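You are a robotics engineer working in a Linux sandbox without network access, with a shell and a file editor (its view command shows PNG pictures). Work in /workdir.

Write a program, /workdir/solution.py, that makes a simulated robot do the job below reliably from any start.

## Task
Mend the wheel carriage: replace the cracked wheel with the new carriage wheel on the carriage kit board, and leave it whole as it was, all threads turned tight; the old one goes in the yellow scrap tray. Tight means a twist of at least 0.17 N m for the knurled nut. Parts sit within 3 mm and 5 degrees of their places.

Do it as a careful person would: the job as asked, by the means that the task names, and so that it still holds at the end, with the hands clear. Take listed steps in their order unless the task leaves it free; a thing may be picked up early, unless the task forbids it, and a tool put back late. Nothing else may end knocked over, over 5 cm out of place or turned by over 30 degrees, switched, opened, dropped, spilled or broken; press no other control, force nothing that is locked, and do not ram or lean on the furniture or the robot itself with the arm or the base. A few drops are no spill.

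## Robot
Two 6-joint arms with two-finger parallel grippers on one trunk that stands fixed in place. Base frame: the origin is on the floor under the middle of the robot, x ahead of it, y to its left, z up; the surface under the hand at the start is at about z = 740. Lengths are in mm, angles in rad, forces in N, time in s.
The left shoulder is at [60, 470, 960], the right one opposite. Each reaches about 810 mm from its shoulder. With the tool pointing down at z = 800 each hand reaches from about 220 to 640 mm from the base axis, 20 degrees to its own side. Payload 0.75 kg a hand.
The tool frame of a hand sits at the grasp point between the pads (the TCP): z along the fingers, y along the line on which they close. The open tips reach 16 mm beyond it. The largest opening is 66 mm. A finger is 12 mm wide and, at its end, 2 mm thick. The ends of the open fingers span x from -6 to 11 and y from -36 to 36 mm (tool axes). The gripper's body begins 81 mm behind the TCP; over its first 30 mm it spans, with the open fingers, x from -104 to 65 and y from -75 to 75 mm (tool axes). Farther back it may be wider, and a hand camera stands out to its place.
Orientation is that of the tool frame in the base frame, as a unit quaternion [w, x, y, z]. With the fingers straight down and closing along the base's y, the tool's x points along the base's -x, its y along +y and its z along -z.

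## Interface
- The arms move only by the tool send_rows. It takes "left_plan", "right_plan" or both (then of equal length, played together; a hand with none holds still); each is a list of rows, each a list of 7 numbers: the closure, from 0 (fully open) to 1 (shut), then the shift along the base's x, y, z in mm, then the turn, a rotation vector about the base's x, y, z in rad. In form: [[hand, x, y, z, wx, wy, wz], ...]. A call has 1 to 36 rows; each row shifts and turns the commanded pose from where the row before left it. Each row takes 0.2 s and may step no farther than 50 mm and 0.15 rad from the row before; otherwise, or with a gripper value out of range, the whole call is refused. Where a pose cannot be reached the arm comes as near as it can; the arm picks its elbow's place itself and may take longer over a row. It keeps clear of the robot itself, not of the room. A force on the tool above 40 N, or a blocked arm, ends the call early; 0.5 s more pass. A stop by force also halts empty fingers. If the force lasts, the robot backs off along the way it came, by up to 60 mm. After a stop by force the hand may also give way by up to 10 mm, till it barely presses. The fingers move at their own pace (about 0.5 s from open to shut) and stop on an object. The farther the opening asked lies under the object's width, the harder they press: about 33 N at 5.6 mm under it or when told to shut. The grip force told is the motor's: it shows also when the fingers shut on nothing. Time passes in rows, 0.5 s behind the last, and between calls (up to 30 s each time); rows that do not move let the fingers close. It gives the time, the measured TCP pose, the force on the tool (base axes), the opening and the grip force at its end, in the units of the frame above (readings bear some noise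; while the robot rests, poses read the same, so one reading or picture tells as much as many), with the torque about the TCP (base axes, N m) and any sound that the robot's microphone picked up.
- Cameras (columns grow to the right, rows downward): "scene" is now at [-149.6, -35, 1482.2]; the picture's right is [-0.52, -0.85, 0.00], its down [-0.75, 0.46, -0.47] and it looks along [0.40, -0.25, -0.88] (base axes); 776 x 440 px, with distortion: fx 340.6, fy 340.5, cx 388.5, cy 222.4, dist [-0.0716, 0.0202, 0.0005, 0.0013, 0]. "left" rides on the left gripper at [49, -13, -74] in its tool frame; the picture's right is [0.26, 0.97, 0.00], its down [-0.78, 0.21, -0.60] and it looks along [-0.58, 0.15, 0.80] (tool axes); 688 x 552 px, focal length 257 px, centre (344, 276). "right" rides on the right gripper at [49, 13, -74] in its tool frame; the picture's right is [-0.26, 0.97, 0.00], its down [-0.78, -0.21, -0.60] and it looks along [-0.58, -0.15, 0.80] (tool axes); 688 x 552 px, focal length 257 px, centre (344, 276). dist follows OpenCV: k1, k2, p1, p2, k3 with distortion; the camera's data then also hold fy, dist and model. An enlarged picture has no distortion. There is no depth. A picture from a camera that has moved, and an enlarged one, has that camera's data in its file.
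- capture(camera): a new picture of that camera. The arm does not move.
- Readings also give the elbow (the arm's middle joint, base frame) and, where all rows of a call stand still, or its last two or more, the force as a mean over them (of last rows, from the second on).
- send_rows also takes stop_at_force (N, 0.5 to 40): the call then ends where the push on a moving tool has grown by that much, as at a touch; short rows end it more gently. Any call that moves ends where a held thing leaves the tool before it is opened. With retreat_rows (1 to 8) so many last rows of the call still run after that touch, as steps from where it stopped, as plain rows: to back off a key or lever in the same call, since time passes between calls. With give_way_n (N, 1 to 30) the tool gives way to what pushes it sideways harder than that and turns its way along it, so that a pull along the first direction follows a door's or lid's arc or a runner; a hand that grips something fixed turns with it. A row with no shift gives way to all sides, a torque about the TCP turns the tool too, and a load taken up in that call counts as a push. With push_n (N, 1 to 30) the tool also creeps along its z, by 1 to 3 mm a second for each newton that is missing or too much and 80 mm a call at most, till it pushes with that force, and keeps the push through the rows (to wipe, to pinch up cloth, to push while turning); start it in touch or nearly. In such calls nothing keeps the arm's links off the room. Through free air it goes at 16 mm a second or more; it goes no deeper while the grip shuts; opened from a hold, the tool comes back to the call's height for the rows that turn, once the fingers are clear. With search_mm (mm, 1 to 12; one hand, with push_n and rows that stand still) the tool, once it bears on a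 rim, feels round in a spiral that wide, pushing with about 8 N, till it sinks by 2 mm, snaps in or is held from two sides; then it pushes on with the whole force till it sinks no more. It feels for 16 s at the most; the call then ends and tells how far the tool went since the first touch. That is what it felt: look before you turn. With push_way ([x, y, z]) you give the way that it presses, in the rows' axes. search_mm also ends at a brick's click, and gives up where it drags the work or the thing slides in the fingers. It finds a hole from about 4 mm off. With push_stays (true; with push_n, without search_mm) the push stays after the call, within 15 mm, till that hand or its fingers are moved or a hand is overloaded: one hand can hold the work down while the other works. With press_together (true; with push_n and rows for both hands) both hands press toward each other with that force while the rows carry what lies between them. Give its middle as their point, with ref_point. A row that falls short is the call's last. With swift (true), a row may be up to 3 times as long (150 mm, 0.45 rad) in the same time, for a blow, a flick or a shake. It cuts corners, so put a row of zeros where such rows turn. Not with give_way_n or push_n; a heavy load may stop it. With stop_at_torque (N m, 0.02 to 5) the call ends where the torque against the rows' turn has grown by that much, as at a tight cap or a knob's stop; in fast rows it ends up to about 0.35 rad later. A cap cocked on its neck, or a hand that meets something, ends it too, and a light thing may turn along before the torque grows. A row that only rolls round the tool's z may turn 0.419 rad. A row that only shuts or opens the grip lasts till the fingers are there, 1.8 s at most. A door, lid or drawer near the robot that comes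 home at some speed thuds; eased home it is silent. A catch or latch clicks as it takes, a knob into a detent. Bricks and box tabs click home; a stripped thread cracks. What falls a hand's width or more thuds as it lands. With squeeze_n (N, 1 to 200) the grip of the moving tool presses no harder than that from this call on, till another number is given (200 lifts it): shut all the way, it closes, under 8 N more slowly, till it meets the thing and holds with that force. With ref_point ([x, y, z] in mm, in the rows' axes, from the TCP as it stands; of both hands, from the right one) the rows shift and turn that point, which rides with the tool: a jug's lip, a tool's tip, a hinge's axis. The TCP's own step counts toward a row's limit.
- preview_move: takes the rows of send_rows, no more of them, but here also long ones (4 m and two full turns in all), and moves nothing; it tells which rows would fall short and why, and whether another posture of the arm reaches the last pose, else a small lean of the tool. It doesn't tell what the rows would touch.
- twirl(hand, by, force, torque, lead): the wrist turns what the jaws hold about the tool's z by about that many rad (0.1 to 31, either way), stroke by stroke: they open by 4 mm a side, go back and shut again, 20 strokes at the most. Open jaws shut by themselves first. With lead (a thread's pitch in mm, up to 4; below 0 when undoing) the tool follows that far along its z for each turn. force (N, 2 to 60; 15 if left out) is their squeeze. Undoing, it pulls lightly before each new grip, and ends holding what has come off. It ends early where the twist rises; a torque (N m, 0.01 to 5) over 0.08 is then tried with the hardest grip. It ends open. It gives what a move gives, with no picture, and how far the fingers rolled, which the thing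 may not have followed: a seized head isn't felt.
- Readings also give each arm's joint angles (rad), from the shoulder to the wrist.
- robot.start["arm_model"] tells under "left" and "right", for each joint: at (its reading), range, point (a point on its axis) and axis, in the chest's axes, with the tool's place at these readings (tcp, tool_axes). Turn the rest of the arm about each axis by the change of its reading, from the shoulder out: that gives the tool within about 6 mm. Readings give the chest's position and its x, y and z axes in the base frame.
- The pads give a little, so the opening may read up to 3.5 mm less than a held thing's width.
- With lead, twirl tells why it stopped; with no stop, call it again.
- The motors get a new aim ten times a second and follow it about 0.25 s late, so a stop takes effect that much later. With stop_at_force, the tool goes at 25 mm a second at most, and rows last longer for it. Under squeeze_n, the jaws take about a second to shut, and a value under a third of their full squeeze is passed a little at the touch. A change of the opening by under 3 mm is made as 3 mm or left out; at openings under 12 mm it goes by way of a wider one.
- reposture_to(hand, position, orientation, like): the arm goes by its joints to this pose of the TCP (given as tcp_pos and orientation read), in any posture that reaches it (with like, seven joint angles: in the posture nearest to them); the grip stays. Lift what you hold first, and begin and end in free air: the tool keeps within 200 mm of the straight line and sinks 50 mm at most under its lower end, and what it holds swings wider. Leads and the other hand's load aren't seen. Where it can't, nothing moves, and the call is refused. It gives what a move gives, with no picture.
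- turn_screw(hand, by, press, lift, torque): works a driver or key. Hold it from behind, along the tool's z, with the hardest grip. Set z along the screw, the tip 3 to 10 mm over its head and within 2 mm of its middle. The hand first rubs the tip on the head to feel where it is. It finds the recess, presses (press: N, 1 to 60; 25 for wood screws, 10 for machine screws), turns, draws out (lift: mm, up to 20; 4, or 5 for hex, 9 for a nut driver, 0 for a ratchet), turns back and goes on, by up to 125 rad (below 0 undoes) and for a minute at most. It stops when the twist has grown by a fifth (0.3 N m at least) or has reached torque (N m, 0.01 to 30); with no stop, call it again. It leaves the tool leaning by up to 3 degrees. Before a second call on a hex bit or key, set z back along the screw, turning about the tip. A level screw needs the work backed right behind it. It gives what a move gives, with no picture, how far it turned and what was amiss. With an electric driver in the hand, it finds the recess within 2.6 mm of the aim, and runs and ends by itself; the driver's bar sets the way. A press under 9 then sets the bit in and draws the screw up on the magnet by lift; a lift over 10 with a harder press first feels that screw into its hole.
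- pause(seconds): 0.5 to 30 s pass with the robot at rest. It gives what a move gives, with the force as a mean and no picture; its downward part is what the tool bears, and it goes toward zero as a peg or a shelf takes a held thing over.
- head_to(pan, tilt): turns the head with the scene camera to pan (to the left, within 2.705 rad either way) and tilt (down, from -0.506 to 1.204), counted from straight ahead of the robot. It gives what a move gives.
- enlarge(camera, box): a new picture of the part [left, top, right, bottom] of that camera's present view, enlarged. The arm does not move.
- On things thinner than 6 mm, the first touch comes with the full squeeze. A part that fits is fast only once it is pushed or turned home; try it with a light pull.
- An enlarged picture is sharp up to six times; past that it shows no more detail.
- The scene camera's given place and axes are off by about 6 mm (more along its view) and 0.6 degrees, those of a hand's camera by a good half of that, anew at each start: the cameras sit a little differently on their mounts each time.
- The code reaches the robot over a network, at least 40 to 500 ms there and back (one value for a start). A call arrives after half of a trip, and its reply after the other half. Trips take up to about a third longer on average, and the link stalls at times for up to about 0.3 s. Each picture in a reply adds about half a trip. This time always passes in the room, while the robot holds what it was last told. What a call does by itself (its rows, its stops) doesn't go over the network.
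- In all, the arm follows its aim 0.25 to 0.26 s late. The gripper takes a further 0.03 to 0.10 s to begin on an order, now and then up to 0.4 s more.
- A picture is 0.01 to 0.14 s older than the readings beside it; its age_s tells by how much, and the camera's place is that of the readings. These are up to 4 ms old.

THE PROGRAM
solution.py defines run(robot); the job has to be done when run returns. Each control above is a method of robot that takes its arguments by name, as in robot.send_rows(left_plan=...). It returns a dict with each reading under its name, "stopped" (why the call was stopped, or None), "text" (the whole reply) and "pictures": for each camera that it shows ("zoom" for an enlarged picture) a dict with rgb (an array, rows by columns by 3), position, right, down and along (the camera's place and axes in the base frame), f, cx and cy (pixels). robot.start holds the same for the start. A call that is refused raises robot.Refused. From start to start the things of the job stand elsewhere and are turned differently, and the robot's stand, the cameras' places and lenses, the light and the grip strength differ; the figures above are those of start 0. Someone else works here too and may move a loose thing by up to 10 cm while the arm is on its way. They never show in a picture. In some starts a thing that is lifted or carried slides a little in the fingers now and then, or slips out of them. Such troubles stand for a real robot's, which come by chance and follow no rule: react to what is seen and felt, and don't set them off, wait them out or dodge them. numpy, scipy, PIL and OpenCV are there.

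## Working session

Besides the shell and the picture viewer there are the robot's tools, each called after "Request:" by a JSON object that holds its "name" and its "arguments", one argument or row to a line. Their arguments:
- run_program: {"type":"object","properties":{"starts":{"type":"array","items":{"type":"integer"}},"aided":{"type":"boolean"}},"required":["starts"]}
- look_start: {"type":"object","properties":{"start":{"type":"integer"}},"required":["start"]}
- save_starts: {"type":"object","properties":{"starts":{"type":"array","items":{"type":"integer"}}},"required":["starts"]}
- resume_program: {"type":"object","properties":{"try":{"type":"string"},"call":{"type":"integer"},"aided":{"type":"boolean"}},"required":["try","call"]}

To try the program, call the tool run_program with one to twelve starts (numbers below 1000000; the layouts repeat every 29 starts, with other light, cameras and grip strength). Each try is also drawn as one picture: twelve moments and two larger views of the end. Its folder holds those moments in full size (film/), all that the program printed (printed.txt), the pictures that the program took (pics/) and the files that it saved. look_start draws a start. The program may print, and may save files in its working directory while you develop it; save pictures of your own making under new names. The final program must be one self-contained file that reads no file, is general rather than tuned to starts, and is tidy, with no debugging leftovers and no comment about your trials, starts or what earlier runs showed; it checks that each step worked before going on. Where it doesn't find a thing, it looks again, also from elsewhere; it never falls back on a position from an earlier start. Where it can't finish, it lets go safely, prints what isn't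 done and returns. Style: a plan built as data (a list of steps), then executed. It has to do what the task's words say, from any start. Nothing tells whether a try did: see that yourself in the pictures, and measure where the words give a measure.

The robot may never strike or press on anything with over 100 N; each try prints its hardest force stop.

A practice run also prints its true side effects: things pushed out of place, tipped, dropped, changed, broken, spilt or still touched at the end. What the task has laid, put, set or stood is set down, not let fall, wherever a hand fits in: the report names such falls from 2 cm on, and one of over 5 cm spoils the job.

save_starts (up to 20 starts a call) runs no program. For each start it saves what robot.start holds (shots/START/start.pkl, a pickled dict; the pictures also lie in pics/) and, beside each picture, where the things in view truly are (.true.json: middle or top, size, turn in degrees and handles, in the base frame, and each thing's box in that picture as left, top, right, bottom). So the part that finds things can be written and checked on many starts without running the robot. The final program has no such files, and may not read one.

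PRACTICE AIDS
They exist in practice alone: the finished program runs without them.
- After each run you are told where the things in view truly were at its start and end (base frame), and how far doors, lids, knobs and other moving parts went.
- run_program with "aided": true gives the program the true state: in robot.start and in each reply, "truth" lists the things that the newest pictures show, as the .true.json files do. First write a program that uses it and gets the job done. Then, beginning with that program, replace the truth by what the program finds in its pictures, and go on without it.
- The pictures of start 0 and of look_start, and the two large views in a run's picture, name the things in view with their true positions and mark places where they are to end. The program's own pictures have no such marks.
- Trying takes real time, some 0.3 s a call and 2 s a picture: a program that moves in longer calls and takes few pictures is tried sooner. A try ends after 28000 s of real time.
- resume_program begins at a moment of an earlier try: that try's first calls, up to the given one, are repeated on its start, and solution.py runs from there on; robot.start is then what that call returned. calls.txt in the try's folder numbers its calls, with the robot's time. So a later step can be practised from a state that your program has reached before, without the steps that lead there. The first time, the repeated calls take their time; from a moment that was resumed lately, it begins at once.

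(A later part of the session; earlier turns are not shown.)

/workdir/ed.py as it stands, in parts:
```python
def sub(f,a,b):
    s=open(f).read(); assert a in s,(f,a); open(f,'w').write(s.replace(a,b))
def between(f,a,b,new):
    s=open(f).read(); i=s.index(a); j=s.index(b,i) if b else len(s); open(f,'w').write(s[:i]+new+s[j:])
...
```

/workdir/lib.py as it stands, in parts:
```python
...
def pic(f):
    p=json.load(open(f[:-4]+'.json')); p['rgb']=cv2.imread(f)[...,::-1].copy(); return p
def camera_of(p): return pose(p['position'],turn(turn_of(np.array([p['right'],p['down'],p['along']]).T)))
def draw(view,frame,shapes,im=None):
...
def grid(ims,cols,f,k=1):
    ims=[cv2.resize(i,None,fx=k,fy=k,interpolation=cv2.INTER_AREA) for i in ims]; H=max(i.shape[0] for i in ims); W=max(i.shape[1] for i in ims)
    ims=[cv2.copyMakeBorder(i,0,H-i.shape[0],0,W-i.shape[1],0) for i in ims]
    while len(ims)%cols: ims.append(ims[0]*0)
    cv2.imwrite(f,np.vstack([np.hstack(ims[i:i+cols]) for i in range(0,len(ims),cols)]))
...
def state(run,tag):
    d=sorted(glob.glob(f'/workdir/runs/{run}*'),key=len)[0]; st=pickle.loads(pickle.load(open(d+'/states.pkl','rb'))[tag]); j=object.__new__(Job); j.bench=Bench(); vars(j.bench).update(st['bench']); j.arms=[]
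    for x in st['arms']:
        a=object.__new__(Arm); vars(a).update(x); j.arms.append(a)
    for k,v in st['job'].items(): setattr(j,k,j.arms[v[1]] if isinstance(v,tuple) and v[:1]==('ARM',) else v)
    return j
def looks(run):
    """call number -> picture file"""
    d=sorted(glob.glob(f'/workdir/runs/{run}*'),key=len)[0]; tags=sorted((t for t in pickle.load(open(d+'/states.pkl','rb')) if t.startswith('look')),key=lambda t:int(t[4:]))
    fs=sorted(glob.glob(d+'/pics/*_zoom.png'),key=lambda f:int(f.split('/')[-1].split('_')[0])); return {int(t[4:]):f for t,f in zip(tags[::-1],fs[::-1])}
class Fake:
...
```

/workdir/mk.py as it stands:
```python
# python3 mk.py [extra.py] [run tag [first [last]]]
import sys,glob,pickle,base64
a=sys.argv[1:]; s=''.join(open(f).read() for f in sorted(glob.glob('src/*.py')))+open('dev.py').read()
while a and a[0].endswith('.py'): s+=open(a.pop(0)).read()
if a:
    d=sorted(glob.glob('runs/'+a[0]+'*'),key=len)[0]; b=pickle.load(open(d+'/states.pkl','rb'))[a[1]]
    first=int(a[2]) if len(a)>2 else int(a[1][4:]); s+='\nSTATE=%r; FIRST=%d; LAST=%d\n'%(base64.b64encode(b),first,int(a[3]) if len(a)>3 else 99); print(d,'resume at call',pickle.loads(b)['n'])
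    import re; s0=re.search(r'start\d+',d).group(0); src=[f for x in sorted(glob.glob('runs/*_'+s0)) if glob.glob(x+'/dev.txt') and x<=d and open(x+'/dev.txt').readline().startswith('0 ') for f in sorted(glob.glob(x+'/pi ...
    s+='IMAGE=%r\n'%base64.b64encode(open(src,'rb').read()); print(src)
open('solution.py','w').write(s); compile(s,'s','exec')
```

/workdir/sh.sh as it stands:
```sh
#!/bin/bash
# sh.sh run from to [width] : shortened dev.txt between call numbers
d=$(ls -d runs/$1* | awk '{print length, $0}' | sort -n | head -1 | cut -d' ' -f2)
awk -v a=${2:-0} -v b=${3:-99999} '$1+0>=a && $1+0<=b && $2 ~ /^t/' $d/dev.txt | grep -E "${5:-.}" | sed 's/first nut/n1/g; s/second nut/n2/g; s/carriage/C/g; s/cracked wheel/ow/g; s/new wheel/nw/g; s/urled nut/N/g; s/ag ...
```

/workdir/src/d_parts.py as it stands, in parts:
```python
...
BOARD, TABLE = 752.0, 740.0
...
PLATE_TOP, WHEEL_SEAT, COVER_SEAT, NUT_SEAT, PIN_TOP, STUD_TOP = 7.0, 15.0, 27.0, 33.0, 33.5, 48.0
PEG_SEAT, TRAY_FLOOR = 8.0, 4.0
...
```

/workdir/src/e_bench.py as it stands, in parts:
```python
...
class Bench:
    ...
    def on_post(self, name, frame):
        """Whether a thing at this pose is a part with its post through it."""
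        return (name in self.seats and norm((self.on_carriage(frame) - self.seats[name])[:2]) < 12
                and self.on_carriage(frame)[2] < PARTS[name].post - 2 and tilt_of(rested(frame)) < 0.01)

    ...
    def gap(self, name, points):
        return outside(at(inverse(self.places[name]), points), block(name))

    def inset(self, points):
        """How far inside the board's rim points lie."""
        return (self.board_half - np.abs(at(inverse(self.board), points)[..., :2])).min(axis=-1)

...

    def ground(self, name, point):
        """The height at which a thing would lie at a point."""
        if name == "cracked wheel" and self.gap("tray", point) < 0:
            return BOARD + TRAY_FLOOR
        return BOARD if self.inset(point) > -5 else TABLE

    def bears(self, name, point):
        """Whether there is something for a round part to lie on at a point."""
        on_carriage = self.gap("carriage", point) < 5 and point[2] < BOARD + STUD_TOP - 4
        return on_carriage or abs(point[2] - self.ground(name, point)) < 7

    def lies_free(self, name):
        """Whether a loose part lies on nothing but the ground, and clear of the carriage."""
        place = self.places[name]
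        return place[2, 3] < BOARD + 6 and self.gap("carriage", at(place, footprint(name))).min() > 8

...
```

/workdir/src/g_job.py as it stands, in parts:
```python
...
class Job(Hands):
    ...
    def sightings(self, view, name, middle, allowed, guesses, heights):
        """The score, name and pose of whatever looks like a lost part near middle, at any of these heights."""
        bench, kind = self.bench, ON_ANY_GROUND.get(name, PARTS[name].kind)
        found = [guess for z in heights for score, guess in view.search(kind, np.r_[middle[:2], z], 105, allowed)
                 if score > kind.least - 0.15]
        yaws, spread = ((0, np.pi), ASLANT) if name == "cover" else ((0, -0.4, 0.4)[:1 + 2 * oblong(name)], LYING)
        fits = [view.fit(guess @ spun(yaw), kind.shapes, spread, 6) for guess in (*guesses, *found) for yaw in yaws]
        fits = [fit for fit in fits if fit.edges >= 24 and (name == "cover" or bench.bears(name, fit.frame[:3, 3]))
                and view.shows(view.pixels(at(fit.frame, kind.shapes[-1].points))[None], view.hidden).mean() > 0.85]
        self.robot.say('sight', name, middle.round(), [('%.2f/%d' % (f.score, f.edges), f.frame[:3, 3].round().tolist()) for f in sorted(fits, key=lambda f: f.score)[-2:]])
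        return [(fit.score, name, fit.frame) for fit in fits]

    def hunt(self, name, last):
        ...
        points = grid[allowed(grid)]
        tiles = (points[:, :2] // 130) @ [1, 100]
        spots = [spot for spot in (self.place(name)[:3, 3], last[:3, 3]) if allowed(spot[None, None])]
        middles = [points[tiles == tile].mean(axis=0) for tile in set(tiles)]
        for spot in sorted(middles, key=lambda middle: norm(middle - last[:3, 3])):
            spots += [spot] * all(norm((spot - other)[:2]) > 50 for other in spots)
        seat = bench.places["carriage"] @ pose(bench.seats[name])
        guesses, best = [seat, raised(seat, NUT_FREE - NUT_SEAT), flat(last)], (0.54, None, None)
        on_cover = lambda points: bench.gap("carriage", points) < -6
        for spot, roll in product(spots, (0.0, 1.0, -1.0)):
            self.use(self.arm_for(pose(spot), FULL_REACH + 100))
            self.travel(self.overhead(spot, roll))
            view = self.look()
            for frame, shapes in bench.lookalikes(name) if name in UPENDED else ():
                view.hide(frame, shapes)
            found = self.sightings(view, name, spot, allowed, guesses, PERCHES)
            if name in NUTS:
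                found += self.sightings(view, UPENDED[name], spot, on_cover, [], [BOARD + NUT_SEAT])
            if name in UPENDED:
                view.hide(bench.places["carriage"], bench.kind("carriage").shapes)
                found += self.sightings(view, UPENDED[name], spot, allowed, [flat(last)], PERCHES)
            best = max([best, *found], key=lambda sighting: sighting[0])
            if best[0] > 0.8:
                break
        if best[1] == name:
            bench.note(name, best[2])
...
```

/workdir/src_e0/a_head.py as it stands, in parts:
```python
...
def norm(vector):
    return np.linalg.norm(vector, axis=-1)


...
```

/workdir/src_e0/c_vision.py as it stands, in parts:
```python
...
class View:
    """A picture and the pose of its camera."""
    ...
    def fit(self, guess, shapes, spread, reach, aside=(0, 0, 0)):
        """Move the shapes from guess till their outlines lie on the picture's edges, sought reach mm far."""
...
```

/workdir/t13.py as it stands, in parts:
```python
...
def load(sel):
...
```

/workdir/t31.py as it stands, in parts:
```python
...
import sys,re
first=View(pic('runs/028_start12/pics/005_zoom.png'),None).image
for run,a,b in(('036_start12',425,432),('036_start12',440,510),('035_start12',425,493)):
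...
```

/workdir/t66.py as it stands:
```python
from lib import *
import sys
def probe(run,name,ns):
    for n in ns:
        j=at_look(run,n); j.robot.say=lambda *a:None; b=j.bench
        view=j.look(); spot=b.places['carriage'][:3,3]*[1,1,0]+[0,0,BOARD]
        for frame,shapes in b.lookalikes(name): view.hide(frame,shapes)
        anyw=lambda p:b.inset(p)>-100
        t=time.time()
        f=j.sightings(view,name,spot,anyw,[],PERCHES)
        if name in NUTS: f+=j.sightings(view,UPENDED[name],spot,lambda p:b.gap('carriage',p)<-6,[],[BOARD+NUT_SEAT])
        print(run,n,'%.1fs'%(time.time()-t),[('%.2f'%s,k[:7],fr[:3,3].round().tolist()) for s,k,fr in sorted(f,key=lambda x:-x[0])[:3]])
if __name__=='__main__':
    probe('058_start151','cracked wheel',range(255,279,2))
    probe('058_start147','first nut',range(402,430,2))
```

```bash
cd /workdir && cat > p6.py <<'E'
from ed import *
between(E, '    def ground(self', '    def lies_free', '''    def ground(self, name, point):
        """The height at which a loose thing would lie at a point."""
        if name == "cracked wheel" and self.gap("tray", point) < 0:
            return BOARD + TRAY_FLOOR
        if name != "carriage" and self.gap("carriage", point) < -3:
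            return BOARD + (NUT_SEAT if "cover" in self.fitted else PLATE_TOP)
        return BOARD if self.inset(point) > -5 else TABLE

    def bears(self, name, frame):
        """Whether a round part at this pose has something to lie on, or its post."""
        above = frame[2, 3] - self.ground(name, frame[:3, 3])
        return above > -5.5 and (above < 5.5 or self.on_post(name, frame))

''')
sub(G, 'bench.bears(name, fit.frame[:3, 3])', 'bench.bears(name, fit.frame)')
sub(G, '''        on_cover = lambda points: bench.gap("carriage", points) < -6
''', '')
sub(G, 'spot, on_cover, []', 'spot, allowed, []')
E
python3 p6.py && sed -i "s/lambda p:b.gap('carriage',p)<-6/anyw/" t66.py && python3 t66.py | cut -c1-140; grep -n "def rested" -A8 src/a_head.py; grep -c "sight" runs/0{49,50,51,52,54,55,56,57,58}*/dev.txt | grep -v ":0"
```

```text
058_start151 255 0.4s [('0.69', 'cracked', [412.0, 82.0, 760.0]), ('0.32', 'cracked', [404.0, 71.0, 759.0])]
058_start151 257 0.3s []
058_start151 259 0.3s []
058_start151 261 0.4s [('0.93', 'cracked', [414.0, 81.0, 760.0]), ('0.90', 'cracked', [417.0, 80.0, 754.0]), ('0.36', 'cracked', [403.0, 70.
058_start151 263 0.3s [('0.90', 'cracked', [413.0, 82.0, 759.0]), ('0.89', 'cracked', [414.0, 81.0, 754.0]), ('0.36', 'cracked', [405.0, 74.
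058_start151 265 0.3s [('0.77', 'cracked', [413.0, 82.0, 759.0]), ('0.34', 'cracked', [405.0, 74.0, 759.0])]
058_start151 267 0.4s [('0.94', 'cracked', [412.0, 80.0, 759.0]), ('0.88', 'cracked', [413.0, 81.0, 754.0]), ('0.38', 'cracked', [404.0, 68.
058_start151 269 0.3s [('0.91', 'cracked', [412.0, 80.0, 758.0]), ('0.82', 'cracked', [412.0, 80.0, 754.0]), ('0.32', 'cracked', [409.0, 67.
058_start151 271 0.3s [('0.73', 'cracked', [412.0, 80.0, 760.0]), ('0.65', 'cracked', [413.0, 82.0, 754.0]), ('0.34', 'cracked', [406.0, 68.
058_start151 273 0.4s [('0.96', 'cracked', [411.0, 79.0, 759.0]), ('0.85', 'cracked', [411.0, 79.0, 754.0]), ('0.27', 'cracked', [406.0, 68.
058_start151 275 0.3s [('0.85', 'cracked', [409.0, 78.0, 754.0]), ('0.84', 'cracked', [411.0, 79.0, 759.0])]
058_start151 277 0.3s [('0.90', 'cracked', [411.0, 80.0, 759.0]), ('0.85', 'cracked', [411.0, 81.0, 754.0]), ('0.39', 'cracked', [406.0, 66.
058_start147 402 0.2s [('0.87', 'upended', [362.0, -22.0, 786.0]), ('0.87', 'upended', [362.0, -22.0, 786.0]), ('0.43', 'upended', [325.0, -
058_start147 404 0.2s [('0.65', 'upended', [362.0, -22.0, 785.0]), ('0.64', 'upended', [362.0, -22.0, 785.0]), ('0.34', 'upended', [362.0, -
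058_start147 406 0.2s [('0.51', 'upended', [368.0, -17.0, 785.0])]
058_start147 408 0.2s [('0.87', 'upended', [362.0, -22.0, 786.0]), ('0.87', 'upended', [362.0, -22.0, 786.0]), ('0.34', 'first n', [363.0, -
058_start147 410 0.3s [('0.71', 'upended', [361.0, -23.0, 785.0]), ('0.69', 'upended', [361.0, -23.0, 785.0])]
058_start147 412 0.3s [('0.55', 'upended', [362.0, -19.0, 786.0]), ('0.52', 'upended', [367.0, -17.0, 785.0]), ('0.44', 'upended', [362.0, -
058_start147 414 0.2s [('0.83', 'upended', [362.0, -22.0, 785.0]), ('0.81', 'upended', [362.0, -23.0, 785.0]), ('0.38', 'first n', [365.0, -
058_start147 416 0.2s []
058_start147 418 0.2s [('0.74', 'upended', [362.0, -22.0, 785.0])]
058_start147 420 0.2s [('0.84', 'upended', [364.0, -22.0, 785.0])]
058_start147 422 0.2s []
058_start147 424 0.2s [('0.31', 'upended', [375.0, -42.0, 785.0])]
058_start147 426 0.3s [('0.93', 'upended', [363.0, -22.0, 786.0]), ('0.34', 'upended', [362.0, -20.0, 785.0]), ('0.31', 'upended', [364.0, -
058_start147 428 0.2s [('0.45', 'upended', [361.0, -84.0, 785.0]), ('0.44', 'upended', [361.0, -84.0, 785.0])]
63:def rested(frame):
64-    """The pose of a thing that lies level unless it is clearly aslant."""
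65-    return frame if tilt_of(frame) > 0.12 else flat(frame)
66-
67-
68-def aligned(frame, other):
69-    """The pose, turned end for end if that brings it nearer to the other's heading."""
70-    return frame @ spun(np.pi * (frame[:3, 0] @ other[:3, 0] < 0))
71-
runs/049_start11/dev.txt:10
runs/049_start13/dev.txt:486
runs/049_start15/dev.txt:16
runs/049_start18/dev.txt:2
runs/049_start5/dev.txt:402
runs/049_start6/dev.txt:32
runs/049_start8/dev.txt:5
runs/049_start9/dev.txt:7
runs/050_start18/dev.txt:60
runs/051_start13/dev.txt:100
runs/052_start9/dev.txt:1
runs/054_start119/dev.txt:2
runs/057_start136/dev.txt:2
runs/057_start138/dev.txt:2
runs/058_start147/dev.txt:240
runs/058_start148/dev.txt:21
runs/058_start149/dev.txt:8
runs/058_start150/dev.txt:9
runs/058_start151/dev.txt:228
runs/058_start152/dev.txt:3
runs/058_start153/dev.txt:5
runs/058_start154/dev.txt:6
```

```bash
cd /workdir && cat > t65.py <<'E'
from lib import *
import re
ims=[]
for run in ('049_start13','049_start15','049_start6','049_start11','049_start8','058_start148','058_start149','058_start150','058_start154','028_start12'):
    d=sorted(glob.glob(f'/workdir/runs/{run}*'),key=len)[0]
    fs=sorted(glob.glob(d+'/pics/*_zoom.png'),key=lambda f:int(f.split('/')[-1].split('_')[0]))
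    P=[(f,json.load(open(f[:-4]+'.json'))) for f in fs]
    heads=[(f,p) for f,p in P if p['position'][2]>1300 and norm(np.array(p['along'])-P[0][1]['along'])<0.02]
    if len(heads)<2: print(run,'none'); continue
    first=View(pic(heads[0][0]),None).image; now=View(pic(heads[-1][0]),None).image
    low,high=(w(first,np.ones((5,5))) for w in (cv2.erode,cv2.dilate))
    m=cv2.blur(np.abs(now-np.clip(now,low,high)).max(axis=2),(7,7))>12
    im=np.clip(now[...,::-1],0,255).astype(np.uint8).copy()
    cv2.drawContours(im,cv2.findContours(m.astype(np.uint8),cv2.RETR_LIST,cv2.CHAIN_APPROX_NONE)[0],-1,(255,0,255),1)
    cv2.putText(im,run,(5,100),0,0.7,(0,0,255),2); ims.append(im[70:])
grid(ims,3,'v/a.png',0.7)
E
python3 t65.py
```

```text
(no output)
```

View /workdir/v/a.png

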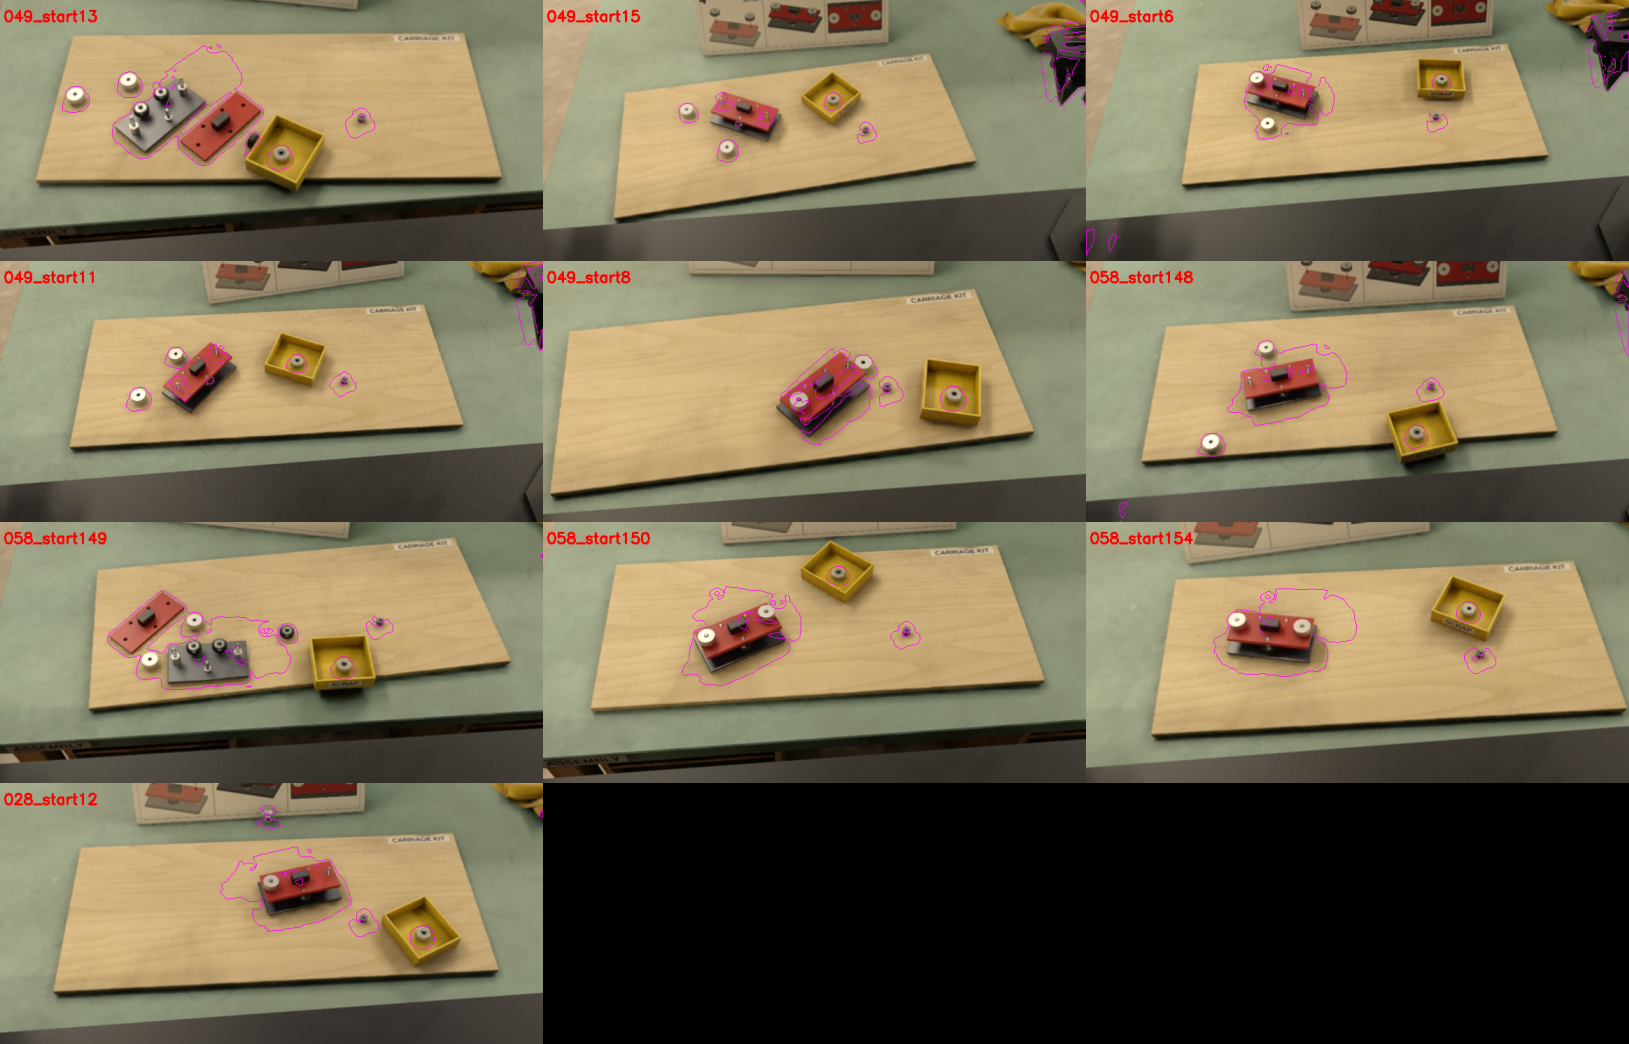

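```bash
cd /workdir; cat e55.py; python3 mk.py e55.py 058_start147 trouble390 9 11
```

```text
_carry=carry_out
def carry_out(job,step):
    if step is PLAN[FIRST]:
        def first(job,name,done=[]):
            if not done: done.append(1); raise Trouble('resumed')
            return step.action(job,name)
        return _carry(job,step._replace(action=first))
    return _carry(job,step)
runs/058_start147 resume at call 390
runs/058_start147/pics/005_zoom.png
```

Request:
{"name": "resume_program", "arguments": {
  "try": "058_start147",
  "call": 390,
  "aided": true
}}

```text
start 147: the program ran to its end; ended at 1003 s after 150 calls; force stops 0; side effects: none; picture: runs/059_start147/film.png
truly, at the start (base frame, mm): carriage plate middle [373.0, 8.0, 776.0], turned -110.0 degrees; carriage wheel middle [366.0, -149.0, 766.0], turned -88.0 degrees; carriage cover middle [373.0, 8.0, 789.0], turned -110.0 degrees; knurled nut middle [389.0, 54.0, 792.0], turned -110.0 degrees; knurled nut middle [356.0, -37.0, 792.0], turned -110.0 degrees; cracked wheel middle [355.0, 15.0, 772.0], turned -110.0 degrees; yellow scrap tray top [352.0, -234.0, 756.0], turned -62.0 degrees; scrap tray middle [352.0, -234.0, 765.0], turned -62.0 degrees; carriage kit board middle [402.0, -8.0, 752.0], turned -88.0 degrees
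truly, at the end (base frame, mm): carriage plate middle [338.0, -50.0, 776.0], turned -109.0 degrees; carriage wheel middle [362.0, -37.0, 772.0], turned -109.0 degrees; carriage wheel middle [349.0, -75.0, 772.0], turned -109.0 degrees; carriage wheel middle [320.0, -45.0, 772.0], turned -109.0 degrees; carriage cover middle [338.0, -51.0, 789.0], turned -109.0 degrees; knurled nut middle [354.0, -5.0, 792.0], turned -121.0 degrees; knurled nut middle [308.0, -153.0, 759.0], turned -159.0 degrees; cracked wheel middle [352.0, -236.0, 761.0], turned -125.0 degrees; yellow scrap tray top [352.0, -234.0, 756.0], turned -62.0 degrees; carriage kit board middle [402.0, -8.0, 752.0], turned -88.0 degrees; scrap tray middle [352.0, -234.0, 765.0], turned -62.0 degrees; leaflet middle [711.0, -74.0, 873.0], turned -80.0 degrees
Trying to put the first nut back: resumed
```

```bash
cd /workdir && ./sh.sh 059 0 9999 150 "TROUBLE|sight|pinch|roll |facing|put|wrench|===|TXT" | head -40; python3 mk.py e55.py 058_start151 trouble245 6 8
```

```text
390 === step 9 put the n1 back
390 TROUBLE resumed
402 sight n1 [356. -3. 752.] [('0.40/29', [362.0, -25.0, 785.0])]
402 sight upended n1 [356. -3. 752.] [('0.89/47', [362.0, -22.0, 786.0])]
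402 sight upended n1 [356. -3. 752.] []
404 roll 0.0
416 pinch upended n1 22.7 [1.55 0. 24.92]
419 facing -0.9997590210546549
426 put upended n1 [-2.43 1.39 -0.29] [-3.2 -3.3 -0.4]
439 roll 1.25
447 pinch n1 23.0 [0.01 0. 16.64]
480 pinch n1 23.2 [0.54 0. 19.38]
487 pinch n1 23.0 [1.38 0. 19.17]
497 pinch n1 22.9 [-0.22 0. 19.07]
504 pinch n1 22.7 [0.21 0. 19.62]
512 pinch n1 23.2 [-0.68 0. 20.19]
520 pinch n1 23.0 [2.19 0. 17.81]
522 TXT send_rows stopped in row 27 (right hand): the torque grew by the amount asked; the commanded pose is now the measured one
529 roll -2.85
535 === step 10 tighten the n1
536 pinch n1 22.9 [-0.58 0. 19.9]
538 TXT send_rows stopped in row 7 (right hand): the torque grew by the amount asked; the commanded pose is now the measured one
538 wrenched -2.52 [-0.2 -0.9 0.2] [-0.09 -0.04 -0.17] {'stop_at_torque': 0.30000000000000004} True
540 === end
runs/058_start151 resume at call 245
runs/058_start151/pics/005_zoom.png
```

Request:
{"name": "resume_program", "arguments": {
  "try": "058_start151",
  "call": 245,
  "aided": true
}}

```text
start 151: the program ran to its end; ended at 670 s after 135 calls; force stops 0; side effects: none; picture: runs/060_start151/film.png
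truly, at the start (base frame, mm): carriage plate middle [463.0, 82.0, 776.0], turned -116.0 degrees; carriage wheel middle [369.0, -190.0, 766.0], turned -90.0 degrees; carriage cover middle [463.0, 82.0, 789.0], turned -116.0 degrees; knurled nut middle [484.0, 125.0, 792.0], turned -116.0 degrees; knurled nut middle [442.0, 39.0, 792.0], turned -116.0 degrees; cracked wheel middle [446.0, 90.0, 772.0], turned -116.0 degrees; yellow scrap tray top [454.0, -213.0, 756.0], turned -98.0 degrees; carriage kit board middle [409.0, -50.0, 752.0], turned -90.0 degrees; scrap tray middle [454.0, -213.0, 765.0], turned -98.0 degrees; leaflet middle [676.0, -144.0, 873.0], turned -89.0 degrees
truly, at the end (base frame, mm): carriage plate middle [446.0, 102.0, 776.0], turned -116.0 degrees; carriage wheel middle [471.0, 113.0, 772.0], turned -115.0 degrees; carriage wheel middle [453.0, 77.0, 772.0], turned -116.0 degrees; carriage wheel middle [429.0, 111.0, 773.0], turned -34.0 degrees; carriage cover middle [370.0, 202.0, 762.0], turned -161.0 degrees; knurled nut middle [472.0, 215.0, 759.0], turned -149.0 degrees; knurled nut middle [376.0, 134.0, 759.0], turned -149.0 degrees; cracked wheel middle [453.0, -216.0, 761.0], turned -162.0 degrees; yellow scrap tray top [454.0, -213.0, 756.0], turned -98.0 degrees; carriage kit board middle [409.0, -50.0, 752.0], turned -90.0 degrees; scrap tray middle [454.0, -213.0, 765.0], turned -98.0 degrees; leaflet middle [676.0, -144.0, 873.0], turned -89.0 degrees
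Trying to put the cracked wheel in the scrap tray: resumed
```

```bash
cd /workdir && cat e54.py && sed -i 's/^SEED *= *7/SEED=11/' e54.py && grep -n SEED e54.py | head -2 && python3 mk.py e54.py
```

```text
def dropper(job,name,nth,frac):
    robot=job.robot; real=robot._r; st={'k':0}
    class Wrap:
        def __getattr__(s,a): return getattr(real,a)
        def send_rows(s,**k):
            key=[a for a in k if a.endswith('_plan')][0]; rows=k[key]
            if job.held==name and st['k']<nth and len(rows)>3 and rows[0][0]>0.99 and job.place(name)[2,3]>BOARD+8 and not job.bench.on_post(name,job.place(name)):
                st['k']+=1
                if st['k']==nth:
                    cut=max(1,int((len(rows)-3)*frac))
                    real.send_rows(**{key:rows[:cut]}); robot.n+=1
                    real.send_rows(**{key:[[0.5,0,0,0,0,0,0]]*2+[[1,0,0,0,0,0,0]]}); robot.n+=1; robot.say('DROPPED',name)
                    return real.send_rows(**{key:rows[cut:]})
            return real.send_rows(**k)
    robot._r=Wrap()
def before(job,i):
    r=job.robot
    if 'real0' not in vars(r):
        r.real0=r._r; r.rng=np.random.default_rng(int(abs(r.start['left_tcp_pos'][0])*10)+SEED); r.todo=set(r.rng.choice([2,3,4,6,7,8,9,11],3,replace=False))
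    r._r=r.real0
    if i in r.todo: dropper(job,PLAN[i].thing,int(r.rng.integers(1,3)),r.rng.uniform(0.1,1))
SEED=7
20:        r.real0=r._r; r.rng=np.random.default_rng(int(abs(r.start['left_tcp_pos'][0])*10)+SEED); r.todo=set(r.rng.choice([2,3,4,6,7,8,9,11],3,replace=False))
23:SEED=11
```

Request:
{"name": "run_program", "arguments": {
  "starts": [155,156,157,158,159,160,161,162,163,164],
  "aided": true
}}

```text
start 155: the program ran to its end; ended at 1023 s after 631 calls; force stops 0; side effects: none; picture: runs/061_start155/film.png
truly, at the start (base frame, mm): carriage plate middle [486.0, -191.0, 776.0], turned -92.0 degrees; carriage wheel middle [377.0, -242.0, 766.0], turned -88.0 degrees; carriage cover middle [486.0, -191.0, 789.0], turned -92.0 degrees; knurled nut middle [488.0, -143.0, 792.0], turned -92.0 degrees; knurled nut middle [485.0, -239.0, 792.0], turned -92.0 degrees; cracked wheel middle [467.0, -190.0, 772.0], turned -92.0 degrees; yellow scrap tray top [341.0, -122.0, 756.0], turned 120.0 degrees; scrap tray middle [341.0, -122.0, 765.0], turned 120.0 degrees; carriage kit board middle [412.0, -100.0, 752.0], turned -88.0 degrees; leaflet middle [704.0, 52.0, 873.0], turned -91.0 degrees
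truly, at the end (base frame, mm): carriage plate middle [480.0, -189.0, 776.0], turned -97.0 degrees; carriage wheel middle [461.0, -186.0, 772.0], turned -65.0 degrees; carriage cover middle [480.0, -189.0, 789.0], turned -97.0 degrees; knurled nut middle [486.0, -141.0, 792.0], turned -30.0 degrees; knurled nut middle [474.0, -236.0, 792.0], turned 4.0 degrees; cracked wheel middle [334.0, -124.0, 761.0], turned -165.0 degrees; yellow scrap tray top [338.0, -121.0, 756.0], turned 119.0 degrees; scrap tray middle [338.0, -121.0, 765.0], turned 119.0 degrees; carriage kit board middle [413.0, -100.0, 752.0], turned -88.0 degrees
Trying to take off the cover: what the fingers held has slipped
Trying to put the cracked wheel in the scrap tray: what the fingers held has slipped
Trying to put the first nut back: what the fingers held has slipped

start 156: the program ran to its end; ended at 1366 s after 617 calls; force stops 0; side effects: none; picture: runs/061_start156/film.png
truly, at the start (base frame, mm): carriage plate middle [391.0, 81.0, 776.0], turned -46.0 degrees; carriage wheel middle [365.0, -174.0, 766.0], turned -91.0 degrees; carriage cover middle [391.0, 81.0, 789.0], turned -46.0 degrees; knurled nut middle [358.0, 115.0, 792.0], turned -46.0 degrees; knurled nut middle [425.0, 47.0, 792.0], turned -46.0 degrees; cracked wheel middle [378.0, 68.0, 772.0], turned -46.0 degrees; yellow scrap tray top [414.0, -92.0, 756.0], turned 64.0 degrees; scrap tray middle [414.0, -92.0, 765.0], turned 64.0 degrees; carriage kit board middle [408.0, -35.0, 752.0], turned -91.0 degrees; leaflet middle [704.0, -132.0, 873.0], turned -84.0 degrees
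truly, at the end (base frame, mm): carriage plate middle [387.0, 85.0, 776.0], turned -41.0 degrees; carriage wheel middle [384.0, 112.0, 772.0], turned -41.0 degrees; carriage wheel middle [414.0, 85.0, 772.0], turned -42.0 degrees; carriage wheel middle [375.0, 71.0, 772.0], turned -89.0 degrees; carriage cover middle [387.0, 85.0, 789.0], turned -41.0 degrees; knurled nut middle [351.0, 117.0, 792.0], turned 54.0 degrees; knurled nut middle [423.0, 54.0, 792.0], turned 57.0 degrees; cracked wheel middle [409.0, -97.0, 761.0], turned -64.0 degrees; yellow scrap tray top [414.0, -92.0, 756.0], turned 64.0 degrees; scrap tray middle [414.0, -92.0, 765.0], turned 64.0 degrees
Trying to take off the second nut: what the fingers held has slipped
Trying to put the first nut back: what the fingers held has slipped

start 157: the program ran to its end; ended at 1258 s after 729 calls; force stops 0; side effects: none; picture: runs/061_start157/film.png
truly, at the start (base frame, mm): carriage plate middle [462.0, -64.0, 776.0], turned -76.0 degrees; carriage wheel middle [362.0, -192.0, 766.0], turned -91.0 degrees; carriage cover middle [462.0, -64.0, 789.0], turned -76.0 degrees; knurled nut middle [450.0, -18.0, 792.0], turned -76.0 degrees; knurled nut middle [473.0, -111.0, 792.0], turned -76.0 degrees; cracked wheel middle [443.0, -69.0, 772.0], turned -76.0 degrees; yellow scrap tray top [328.0, -274.0, 756.0], turned 23.0 degrees; scrap tray middle [328.0, -274.0, 765.0], turned 23.0 degrees; carriage kit board middle [406.0, -53.0, 752.0], turned -91.0 degrees; leaflet middle [706.0, -29.0, 873.0], turned -90.0 degrees; microfibre cloth middle [605.0, -609.0, 762.0], its own corners [[598.0, -582.0, 741.0], [566.0, -686.0, 741.0], [697.0, -631.0, 741.0], [665.0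, -501.0, 741.0]], 21% lying open
truly, at the end (base frame, mm): carriage plate middle [464.0, -63.0, 776.0], turned -76.0 degrees; carriage wheel middle [486.0, -78.0, 772.0], turned -75.0 degrees; carriage wheel middle [446.0, -68.0, 772.0], turned -31.0 degrees; carriage cover middle [463.0, -63.0, 789.0], turned -76.0 degrees; knurled nut middle [452.0, -17.0, 792.0], turned -16.0 degrees; knurled nut middle [475.0, -110.0, 792.0], turned -108.0 degrees; cracked wheel middle [323.0, -278.0, 761.0], turned -87.0 degrees; yellow scrap tray top [328.0, -273.0, 756.0], turned 23.0 degrees; scrap tray middle [328.0, -273.0, 765.0], turned 23.0 degrees
Trying to take off the first nut: what the fingers held has slipped
Trying to take off the second nut: what the fingers held has slipped
Trying to put the second nut back: what the fingers held has slipped
Trying to put the second nut back: the second nut lay upside down

start 158: the program ran to its end; ended at 1259 s after 676 calls; force stops 0; side effects: none; picture: runs/061_start158/film.png
truly, at the start (base frame, mm): carriage plate middle [473.0, 60.0, 776.0], turned -48.0 degrees; carriage wheel middle [383.0, -189.0, 766.0], turned -94.0 degrees; carriage cover middle [473.0, 60.0, 789.0], turned -48.0 degrees; knurled nut middle [441.0, 95.0, 792.0], turned -48.0 degrees; knurled nut middle [505.0, 24.0, 792.0], turned -48.0 degrees; cracked wheel middle [459.0, 47.0, 772.0], turned -48.0 degrees; yellow scrap tray top [327.0, -69.0, 756.0], turned 147.0 degrees; scrap tray middle [327.0, -69.0, 765.0], turned 147.0 degrees; carriage kit board middle [433.0, -52.0, 752.0], turned -94.0 degrees; leaflet middle [765.0, -39.0, 873.0], turned -103.0 degrees
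truly, at the end (base frame, mm): carriage plate middle [478.0, 56.0, 776.0], turned -48.0 degrees; carriage wheel middle [478.0, 83.0, 772.0], turned -48.0 degrees; carriage wheel middle [505.0, 53.0, 772.0], turned -47.0 degrees; carriage wheel middle [464.0, 43.0, 772.0], turned -46.0 degrees; carriage cover middle [478.0, 56.0, 789.0], turned -48.0 degrees; knurled nut middle [445.0, 91.0, 792.0], turned 47.0 degrees; knurled nut middle [510.0, 20.0, 792.0], turned 121.0 degrees; cracked wheel middle [326.0, -67.0, 761.0], turned -63.0 degrees; yellow scrap tray top [328.0, -69.0, 756.0], turned 147.0 degrees; scrap tray middle [328.0, -69.0, 765.0], turned 147.0 degrees
Trying to take off the second nut: what the fingers held has slipped
Trying to take off the cover: what the fingers held has slipped
Trying to put the second nut back: what the fingers held has slipped

start 159: the program ran to its end; ended at 1114 s after 673 calls; force stops 0; side effects: none; picture: runs/061_start159/film.png
truly, at the start (base frame, mm): carriage plate middle [469.0, 57.0, 776.0], turned -92.0 degrees; carriage wheel middle [377.0, -186.0, 766.0], turned -90.0 degrees; carriage cover middle [469.0, 57.0, 789.0], turned -92.0 degrees; knurled nut middle [470.0, 105.0, 792.0], turned -92.0 degrees; knurled nut middle [467.0, 9.0, 792.0], turned -92.0 degrees; cracked wheel middle [450.0, 57.0, 772.0], turned -92.0 degrees; yellow scrap tray top [286.0, -167.0, 756.0], turned 86.0 degrees; scrap tray middle [286.0, -167.0, 765.0], turned 86.0 degrees; carriage kit board middle [416.0, -46.0, 752.0], turned -90.0 degrees; leaflet middle [711.0, -8.0, 873.0], turned -85.0 degrees
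truly, at the end (base frame, mm): carriage plate middle [467.0, 56.0, 776.0], turned -91.0 degrees; carriage wheel middle [448.0, 56.0, 772.0], turned -52.0 degrees; carriage cover middle [467.0, 56.0, 789.0], turned -91.0 degrees; knurled nut middle [468.0, 104.0, 792.0], turned 3.0 degrees; knurled nut middle [466.0, 8.0, 792.0], turned 5.0 degrees; cracked wheel middle [286.0, -170.0, 761.0], turned -94.0 degrees; yellow scrap tray top [287.0, -166.0, 756.0], turned 86.0 degrees; scrap tray middle [287.0, -166.0, 765.0], turned 86.0 degrees
Trying to take off the first nut: what the fingers held has slipped
Trying to put the cover back: what the fingers held has slipped

start 160: the program ran to its end; ended at 1215 s after 706 calls; force stops 0; side effects: none; picture: runs/061_start160/film.png
truly, at the start (base frame, mm): carriage plate middle [416.0, 91.0, 776.0], turned -116.0 degrees; carriage wheel middle [367.0, -141.0, 766.0], turned -85.0 degrees; carriage cover middle [416.0, 91.0, 789.0], turned -116.0 degrees; knurled nut middle [437.0, 134.0, 792.0], turned -116.0 degrees; knurled nut middle [395.0, 48.0, 792.0], turned -116.0 degrees; cracked wheel middle [399.0, 99.0, 772.0], turned -116.0 degrees; yellow scrap tray top [446.0, -82.0, 756.0], turned -49.0 degrees; scrap tray middle [446.0, -82.0, 765.0], turned -49.0 degrees; carriage kit board middle [395.0, 2.0, 752.0], turned -85.0 degrees; leaflet middle [704.0, -19.0, 873.0], turned -89.0 degrees
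truly, at the end (base frame, mm): carriage plate middle [416.0, 91.0, 776.0], turned -116.0 degrees; carriage wheel middle [400.0, 99.0, 772.0], turned -36.0 degrees; carriage cover middle [417.0, 91.0, 789.0], turned -116.0 degrees; knurled nut middle [438.0, 134.0, 792.0], turned -53.0 degrees; knurled nut middle [395.0, 48.0, 792.0], turned -119.0 degrees; cracked wheel middle [424.0, -91.0, 761.0], turned 43.0 degrees; yellow scrap tray top [427.0, -85.0, 756.0], turned -20.0 degrees; scrap tray middle [427.0, -85.0, 765.0], turned -20.0 degrees
Trying to put the cracked wheel in the scrap tray: what the fingers held has slipped
Trying to put the cover back: what the fingers held has slipped
Trying to put the second nut back: what the fingers held has slipped

start 161: the program ran to its end; ended at 1139 s after 647 calls; force stops 0; side effects: none; picture: runs/061_start161/film.png
truly, at the start (base frame, mm): carriage plate middle [335.0, -125.0, 776.0], turned -80.0 degrees; carriage wheel middle [349.0, -102.0, 772.0], turned -80.0 degrees; carriage wheel middle [356.0, -141.0, 772.0], turned -80.0 degrees; carriage wheel middle [369.0, -252.0, 766.0], turned -89.0 degrees; carriage cover middle [335.0, -125.0, 789.0], turned -80.0 degrees; knurled nut middle [327.0, -78.0, 792.0], turned -80.0 degrees; knurled nut middle [343.0, -172.0, 792.0], turned -80.0 degrees; cracked wheel middle [316.0, -128.0, 772.0], turned -80.0 degrees; yellow scrap tray top [482.0, -238.0, 756.0], turned 64.0 degrees; carriage kit board middle [406.0, -111.0, 752.0], turned -89.0 degrees; scrap tray middle [482.0, -238.0, 765.0], turned 64.0 degrees; microfibre cloth middle [605.0, -609.0, 762.0], its own corners [[598.0, -582.0, 741.0], [566.0, -686.0,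 741.0], [697.0, -631.0, 741.0], [665.0, -501.0, 741.0]], 21% lying open; leaflet middle [701.0, 57.0, 873.0], turned -82.0 degrees
truly, at the end (base frame, mm): carriage plate middle [336.0, -124.0, 776.0], turned -80.0 degrees; carriage wheel middle [351.0, -102.0, 772.0], turned -79.0 degrees; carriage wheel middle [358.0, -141.0, 772.0], turned -80.0 degrees; carriage wheel middle [318.0, -128.0, 772.0], turned -90.0 degrees; carriage cover middle [337.0, -124.0, 789.0], turned -80.0 degrees; knurled nut middle [328.0, -77.0, 792.0], turned -43.0 degrees; knurled nut middle [345.0, -172.0, 792.0], turned 14.0 degrees; cracked wheel middle [475.0, -241.0, 761.0], turned -98.0 degrees; yellow scrap tray top [482.0, -238.0, 756.0], turned 64.0 degrees; scrap tray middle [482.0, -238.0, 765.0], turned 64.0 degrees; carriage kit board middle [406.0, -111.0, 752.0], turned -89.0 degrees
Trying to take off the first nut: what the fingers held has slipped
Trying to put the cover back: what the fingers held has slipped
Trying to put the first nut back: what the fingers held has slipped

start 162: the program ran to its end; ended at 1076 s after 648 calls; force stops 0; side effects: none; picture: runs/061_start162/film.png
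truly, at the start (base frame, mm): carriage plate middle [407.0, -53.0, 776.0], turned -91.0 degrees; carriage wheel middle [443.0, -189.0, 766.0], turned -90.0 degrees; carriage cover middle [407.0, -53.0, 789.0], turned -91.0 degrees; knurled nut middle [408.0, -5.0, 792.0], turned -91.0 degrees; knurled nut middle [407.0, -101.0, 792.0], turned -91.0 degrees; cracked wheel middle [388.0, -53.0, 772.0], turned -91.0 degrees; yellow scrap tray top [576.0, -6.0, 756.0], turned -4.0 degrees; carriage kit board middle [484.0, -50.0, 752.0], turned -90.0 degrees; scrap tray middle [576.0, -6.0, 765.0], turned -4.0 degrees
truly, at the end (base frame, mm): carriage plate middle [405.0, -56.0, 776.0], turned -90.0 degrees; carriage wheel middle [386.0, -56.0, 772.0], turned -119.0 degrees; carriage cover middle [405.0, -56.0, 789.0], turned -90.0 degrees; knurled nut middle [405.0, -8.0, 792.0], turned 9.0 degrees; knurled nut middle [405.0, -104.0, 792.0], turned 21.0 degrees; cracked wheel middle [573.0, 2.0, 761.0], turned -67.0 degrees; yellow scrap tray top [575.0, -1.0, 756.0], turned -5.0 degrees; solder station middle [8.0, -740.0, 918.0], turned 90.0 degrees
truly, parts that move: solder station heat knob turns from 0 (shut) to 270 (open) degrees: 0 at the start, 0 to 0 on the way, 0 at the end
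Trying to take off the second nut: what the fingers held has slipped
Trying to take off the cover: what the fingers held has slipped
Trying to put the first nut back: what the fingers held has slipped

start 163: the program ran to its end; ended at 1350 s after 782 calls; force stops 0; side effects: none; picture: runs/061_start163/film.png
truly, at the start (base frame, mm): carriage plate middle [463.0, 75.0, 776.0], turned -110.0 degrees; carriage wheel middle [402.0, -209.0, 766.0], turned -86.0 degrees; carriage cover middle [463.0, 75.0, 789.0], turned -110.0 degrees; knurled nut middle [479.0, 120.0, 792.0], turned -110.0 degrees; knurled nut middle [447.0, 30.0, 792.0], turned -110.0 degrees; cracked wheel middle [445.0, 81.0, 772.0], turned -110.0 degrees; yellow scrap tray top [344.0, -46.0, 756.0], turned -90.0 degrees; scrap tray middle [344.0, -46.0, 765.0], turned -90.0 degrees; carriage kit board middle [433.0, -66.0, 752.0], turned -86.0 degrees; leaflet middle [750.0, 15.0, 873.0], turned -101.0 degrees
truly, at the end (base frame, mm): carriage plate middle [464.0, 75.0, 776.0], turned -110.0 degrees; carriage wheel middle [487.0, 87.0, 772.0], turned -110.0 degrees; carriage wheel middle [474.0, 50.0, 772.0], turned -110.0 degrees; carriage wheel middle [446.0, 81.0, 772.0], turned -86.0 degrees; carriage cover middle [463.0, 75.0, 789.0], turned -110.0 degrees; knurled nut middle [481.0, 120.0, 792.0], turned -108.0 degrees; knurled nut middle [447.0, 30.0, 792.0], turned -92.0 degrees; cracked wheel middle [342.0, -41.0, 761.0], turned -43.0 degrees; yellow scrap tray top [344.0, -47.0, 756.0], turned -90.0 degrees; scrap tray middle [344.0, -47.0, 765.0], turned -90.0 degrees
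Trying to take off the second nut: what the fingers held has slipped
Trying to put the first nut back: what the fingers held has slipped
Trying to put the second nut back: what the fingers held has slipped
Trying to look the work over and take the hands away: the carriage is not where it was
Trying to look the work over and take the hands away: the carriage is not where it was
Trying to look the work over and take the hands away: the carriage is not where it was
Trying to look the work over and take the hands away: the carriage is not where it was
Trying to look the work over and take the hands away: the carriage is not where it was
Trying to look the work over and take the hands away: the carriage is not where it was

start 164: the program ran to its end; ended at 1242 s after 713 calls; force stops 0; side effects: none; picture: runs/061_start164/film.png
truly, at the start (base frame, mm): carriage plate middle [465.0, -57.0, 776.0], turned -105.0 degrees; carriage wheel middle [458.0, -222.0, 766.0], turned -86.0 degrees; carriage cover middle [465.0, -57.0, 789.0], turned -105.0 degrees; knurled nut middle [477.0, -10.0, 792.0], turned -105.0 degrees; knurled nut middle [453.0, -103.0, 792.0], turned -105.0 degrees; cracked wheel middle [446.0, -52.0, 772.0], turned -105.0 degrees; yellow scrap tray top [476.0, -292.0, 756.0], turned -84.0 degrees; carriage kit board middle [489.0, -79.0, 752.0], turned -86.0 degrees; scrap tray middle [476.0, -292.0, 765.0], turned -84.0 degrees
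truly, at the end (base frame, mm): carriage plate middle [463.0, -65.0, 776.0], turned -105.0 degrees; carriage wheel middle [486.0, -50.0, 772.0], turned -105.0 degrees; carriage wheel middle [476.0, -89.0, 772.0], turned -104.0 degrees; carriage wheel middle [445.0, -60.0, 772.0], turned 16.0 degrees; carriage cover middle [463.0, -65.0, 789.0], turned -105.0 degrees; knurled nut middle [475.0, -19.0, 792.0], turned -3.0 degrees; knurled nut middle [451.0, -112.0, 792.0], turned -109.0 degrees; cracked wheel middle [470.0, -296.0, 761.0], turned -129.0 degrees; yellow scrap tray top [476.0, -293.0, 756.0], turned -84.0 degrees; scrap tray middle [476.0, -293.0, 765.0], turned -84.0 degrees
Trying to take off the first nut: what the fingers held has slipped
Trying to take off the second nut: what the fingers held has slipped
Trying to put the cover back: what the fingers held has slipped
Trying to put the second nut back: the second nut lay upside down
```

```bash
cd /workdir; ./sh.sh 061_start163 715 790 170 | grep -v "spot" | head -50
```

```text
716 P[377, 83, 776] y-32.0 t0 N[336, 108, 792] y-30.0 t0 N[417, 57, 792] y-14.0 t0
717 pinch n2 23.0 [0.06 0. 18.21]
719 TXT send_rows stopped in row 4 (left hand): the torque grew by the amount asked; the commanded pose is now the measured one
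719 wrenched -2.75 [-2.5 3.4 0.6] [-0.08 -0.18 -0.18] {'stop_at_torque': 0.27} True
721 === step 13 stand the C where it stood
726 pick C 0.77 [0.94 0.94 0.94] 480 [379.91 87.54 753.35] moved [0.51 1.49 0.53] yaw -32.6
728 pick C 0.68 [0.94 0.94 0.95] 447 [380.04 87.19 753.67] moved [0.13 -0.35 0.32] yaw -32.5
728 roll 0.0
731 see C 0.85/404 [-0.84 -0.18 -0.84] [0.1 -0.5 0.1]
735 see C 0.76/378 [-0.38 -0.77 -0.04] [-0.1 -0.5 0.1]
736 pinch C 13.3 [-0.88 0. 51.05]
738 see C 0.74/345 [-0.25 0.55 -0.05] [-0.3 -0. -0.1]
741 see C 0.75/351 [-0.25 -0.52 0.03] [-0.7 0.2 0.3]
745 put C [0.08 -0.41 0.17] [4.5 -4.9 -6.4]
748 see C 0.87/404 [0.56 -0.15 -0.4] [-0.1 -0.6 -0.2]
748 === step 14 look the work over and take the hands away
750 pick C 0.99 [0.06 0.07 0.07 0.06 0.07 0.07] 24 [464.34 81.35 752.48] moved [-1.72 2.95 0.07] yaw -21.0
750 TROUBLE the C is not where it was
756 pick C 0.97 [0.06 0.06 0.06 0.06 0.06 0.06] 22 [464.31 80.77 751.06] moved [-1.76 2.38 -1.34] yaw -21.2
756 TROUBLE the C is not where it was
762 pick C 0.49 [0.07 0.06 0.06 0.06 0.06 0.06] 25 [463.02 84.82 751.94] moved [-3.05 6.42 -0.46] yaw -28.9
762 TROUBLE the C is not where it was
768 pick C 0.65 [0.04 0.04 0.04 0.05 0.05 0.04] 23 [465.19 82.98 745.44] moved [-0.88 4.58 -6.97] yaw -25.0
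768 TROUBLE the C is not where it was
774 pick C 0.63 [0.08 0.07 0.07 0.09 0.08 0.08] 20 [464.54 80.75 752.24] moved [-1.53 2.36 -0.16] yaw -20.2
774 TROUBLE the C is not where it was
780 pick C 0.51 [0.03 0.03 0.03 0.03 0.03 0.03] 16 [464.22 79.8 752.52] moved [-1.85 1.41 0.11] yaw -18.3
780 TROUBLE the C is not where it was
782 GAVE UP
```

```bash
cd /workdir && cat > t67.py <<'E'
import pickle,sys,glob
d=glob.glob('runs/'+sys.argv[1])[0]; L=pickle.load(open(d+'/log.pkl','rb')); last=None
for e in L:
    for t in e.get('truth',[]):
        if t['name']==sys.argv[2] and 'centre' in t:
            now=(round(t['centre'][0]),round(t['centre'][1]),t.get('yaw'))
            if now!=last: print(e['n'],e['call'],now); last=now
E
python3 t67.py 061_start160 "scrap tray"; ./sh.sh 061_start160 0 9999 120 "===|DROP|TROUBLE"
```

```text
1 reposture_to (446, -82, -49.0)
228 send_rows (446, -80, -48.0)
229 send_rows (445, -79, -48.0)
231 send_rows (446, -78, -49.0)
233 send_rows (445, -75, -48.0)
234 send_rows (465, -63, -19.0)
235 send_rows (466, -63, -19.0)
237 send_rows (465, -64, -19.0)
238 send_rows (417, -80, -20.0)
239 enlarge (417, -81, -20.0)
240 send_rows (420, -82, -20.0)
242 send_rows (418, -81, -19.0)
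243 send_rows (417, -82, -19.0)
252 send_rows (427, -85, -20.0)
0 === step 0 survey the board
4 === step 1 bring the C within reach
10 === step 2 take off the n1
84 === step 3 take off the n2
164 === step 4 take off the cover
187 === step 5 single out the ow
190 === step 6 put the ow in the scrap tray
205 DROPPED ow
206 TROUBLE what the fingers held has slipped
288 === step 7 fit the nw
341 === step 8 put the cover back
357 DROPPED cover
358 TROUBLE what the fingers held has slipped
433 === step 9 put the n1 back
531 === step 10 tighten the n1
536 === step 11 put the n2 back
559 DROPPED n2
560 TROUBLE what the fingers held has slipped
663 === step 12 tighten the n2
668 === step 13 stand the C where it stood
697 === step 14 look the work over and take the hands away
706 === end
```

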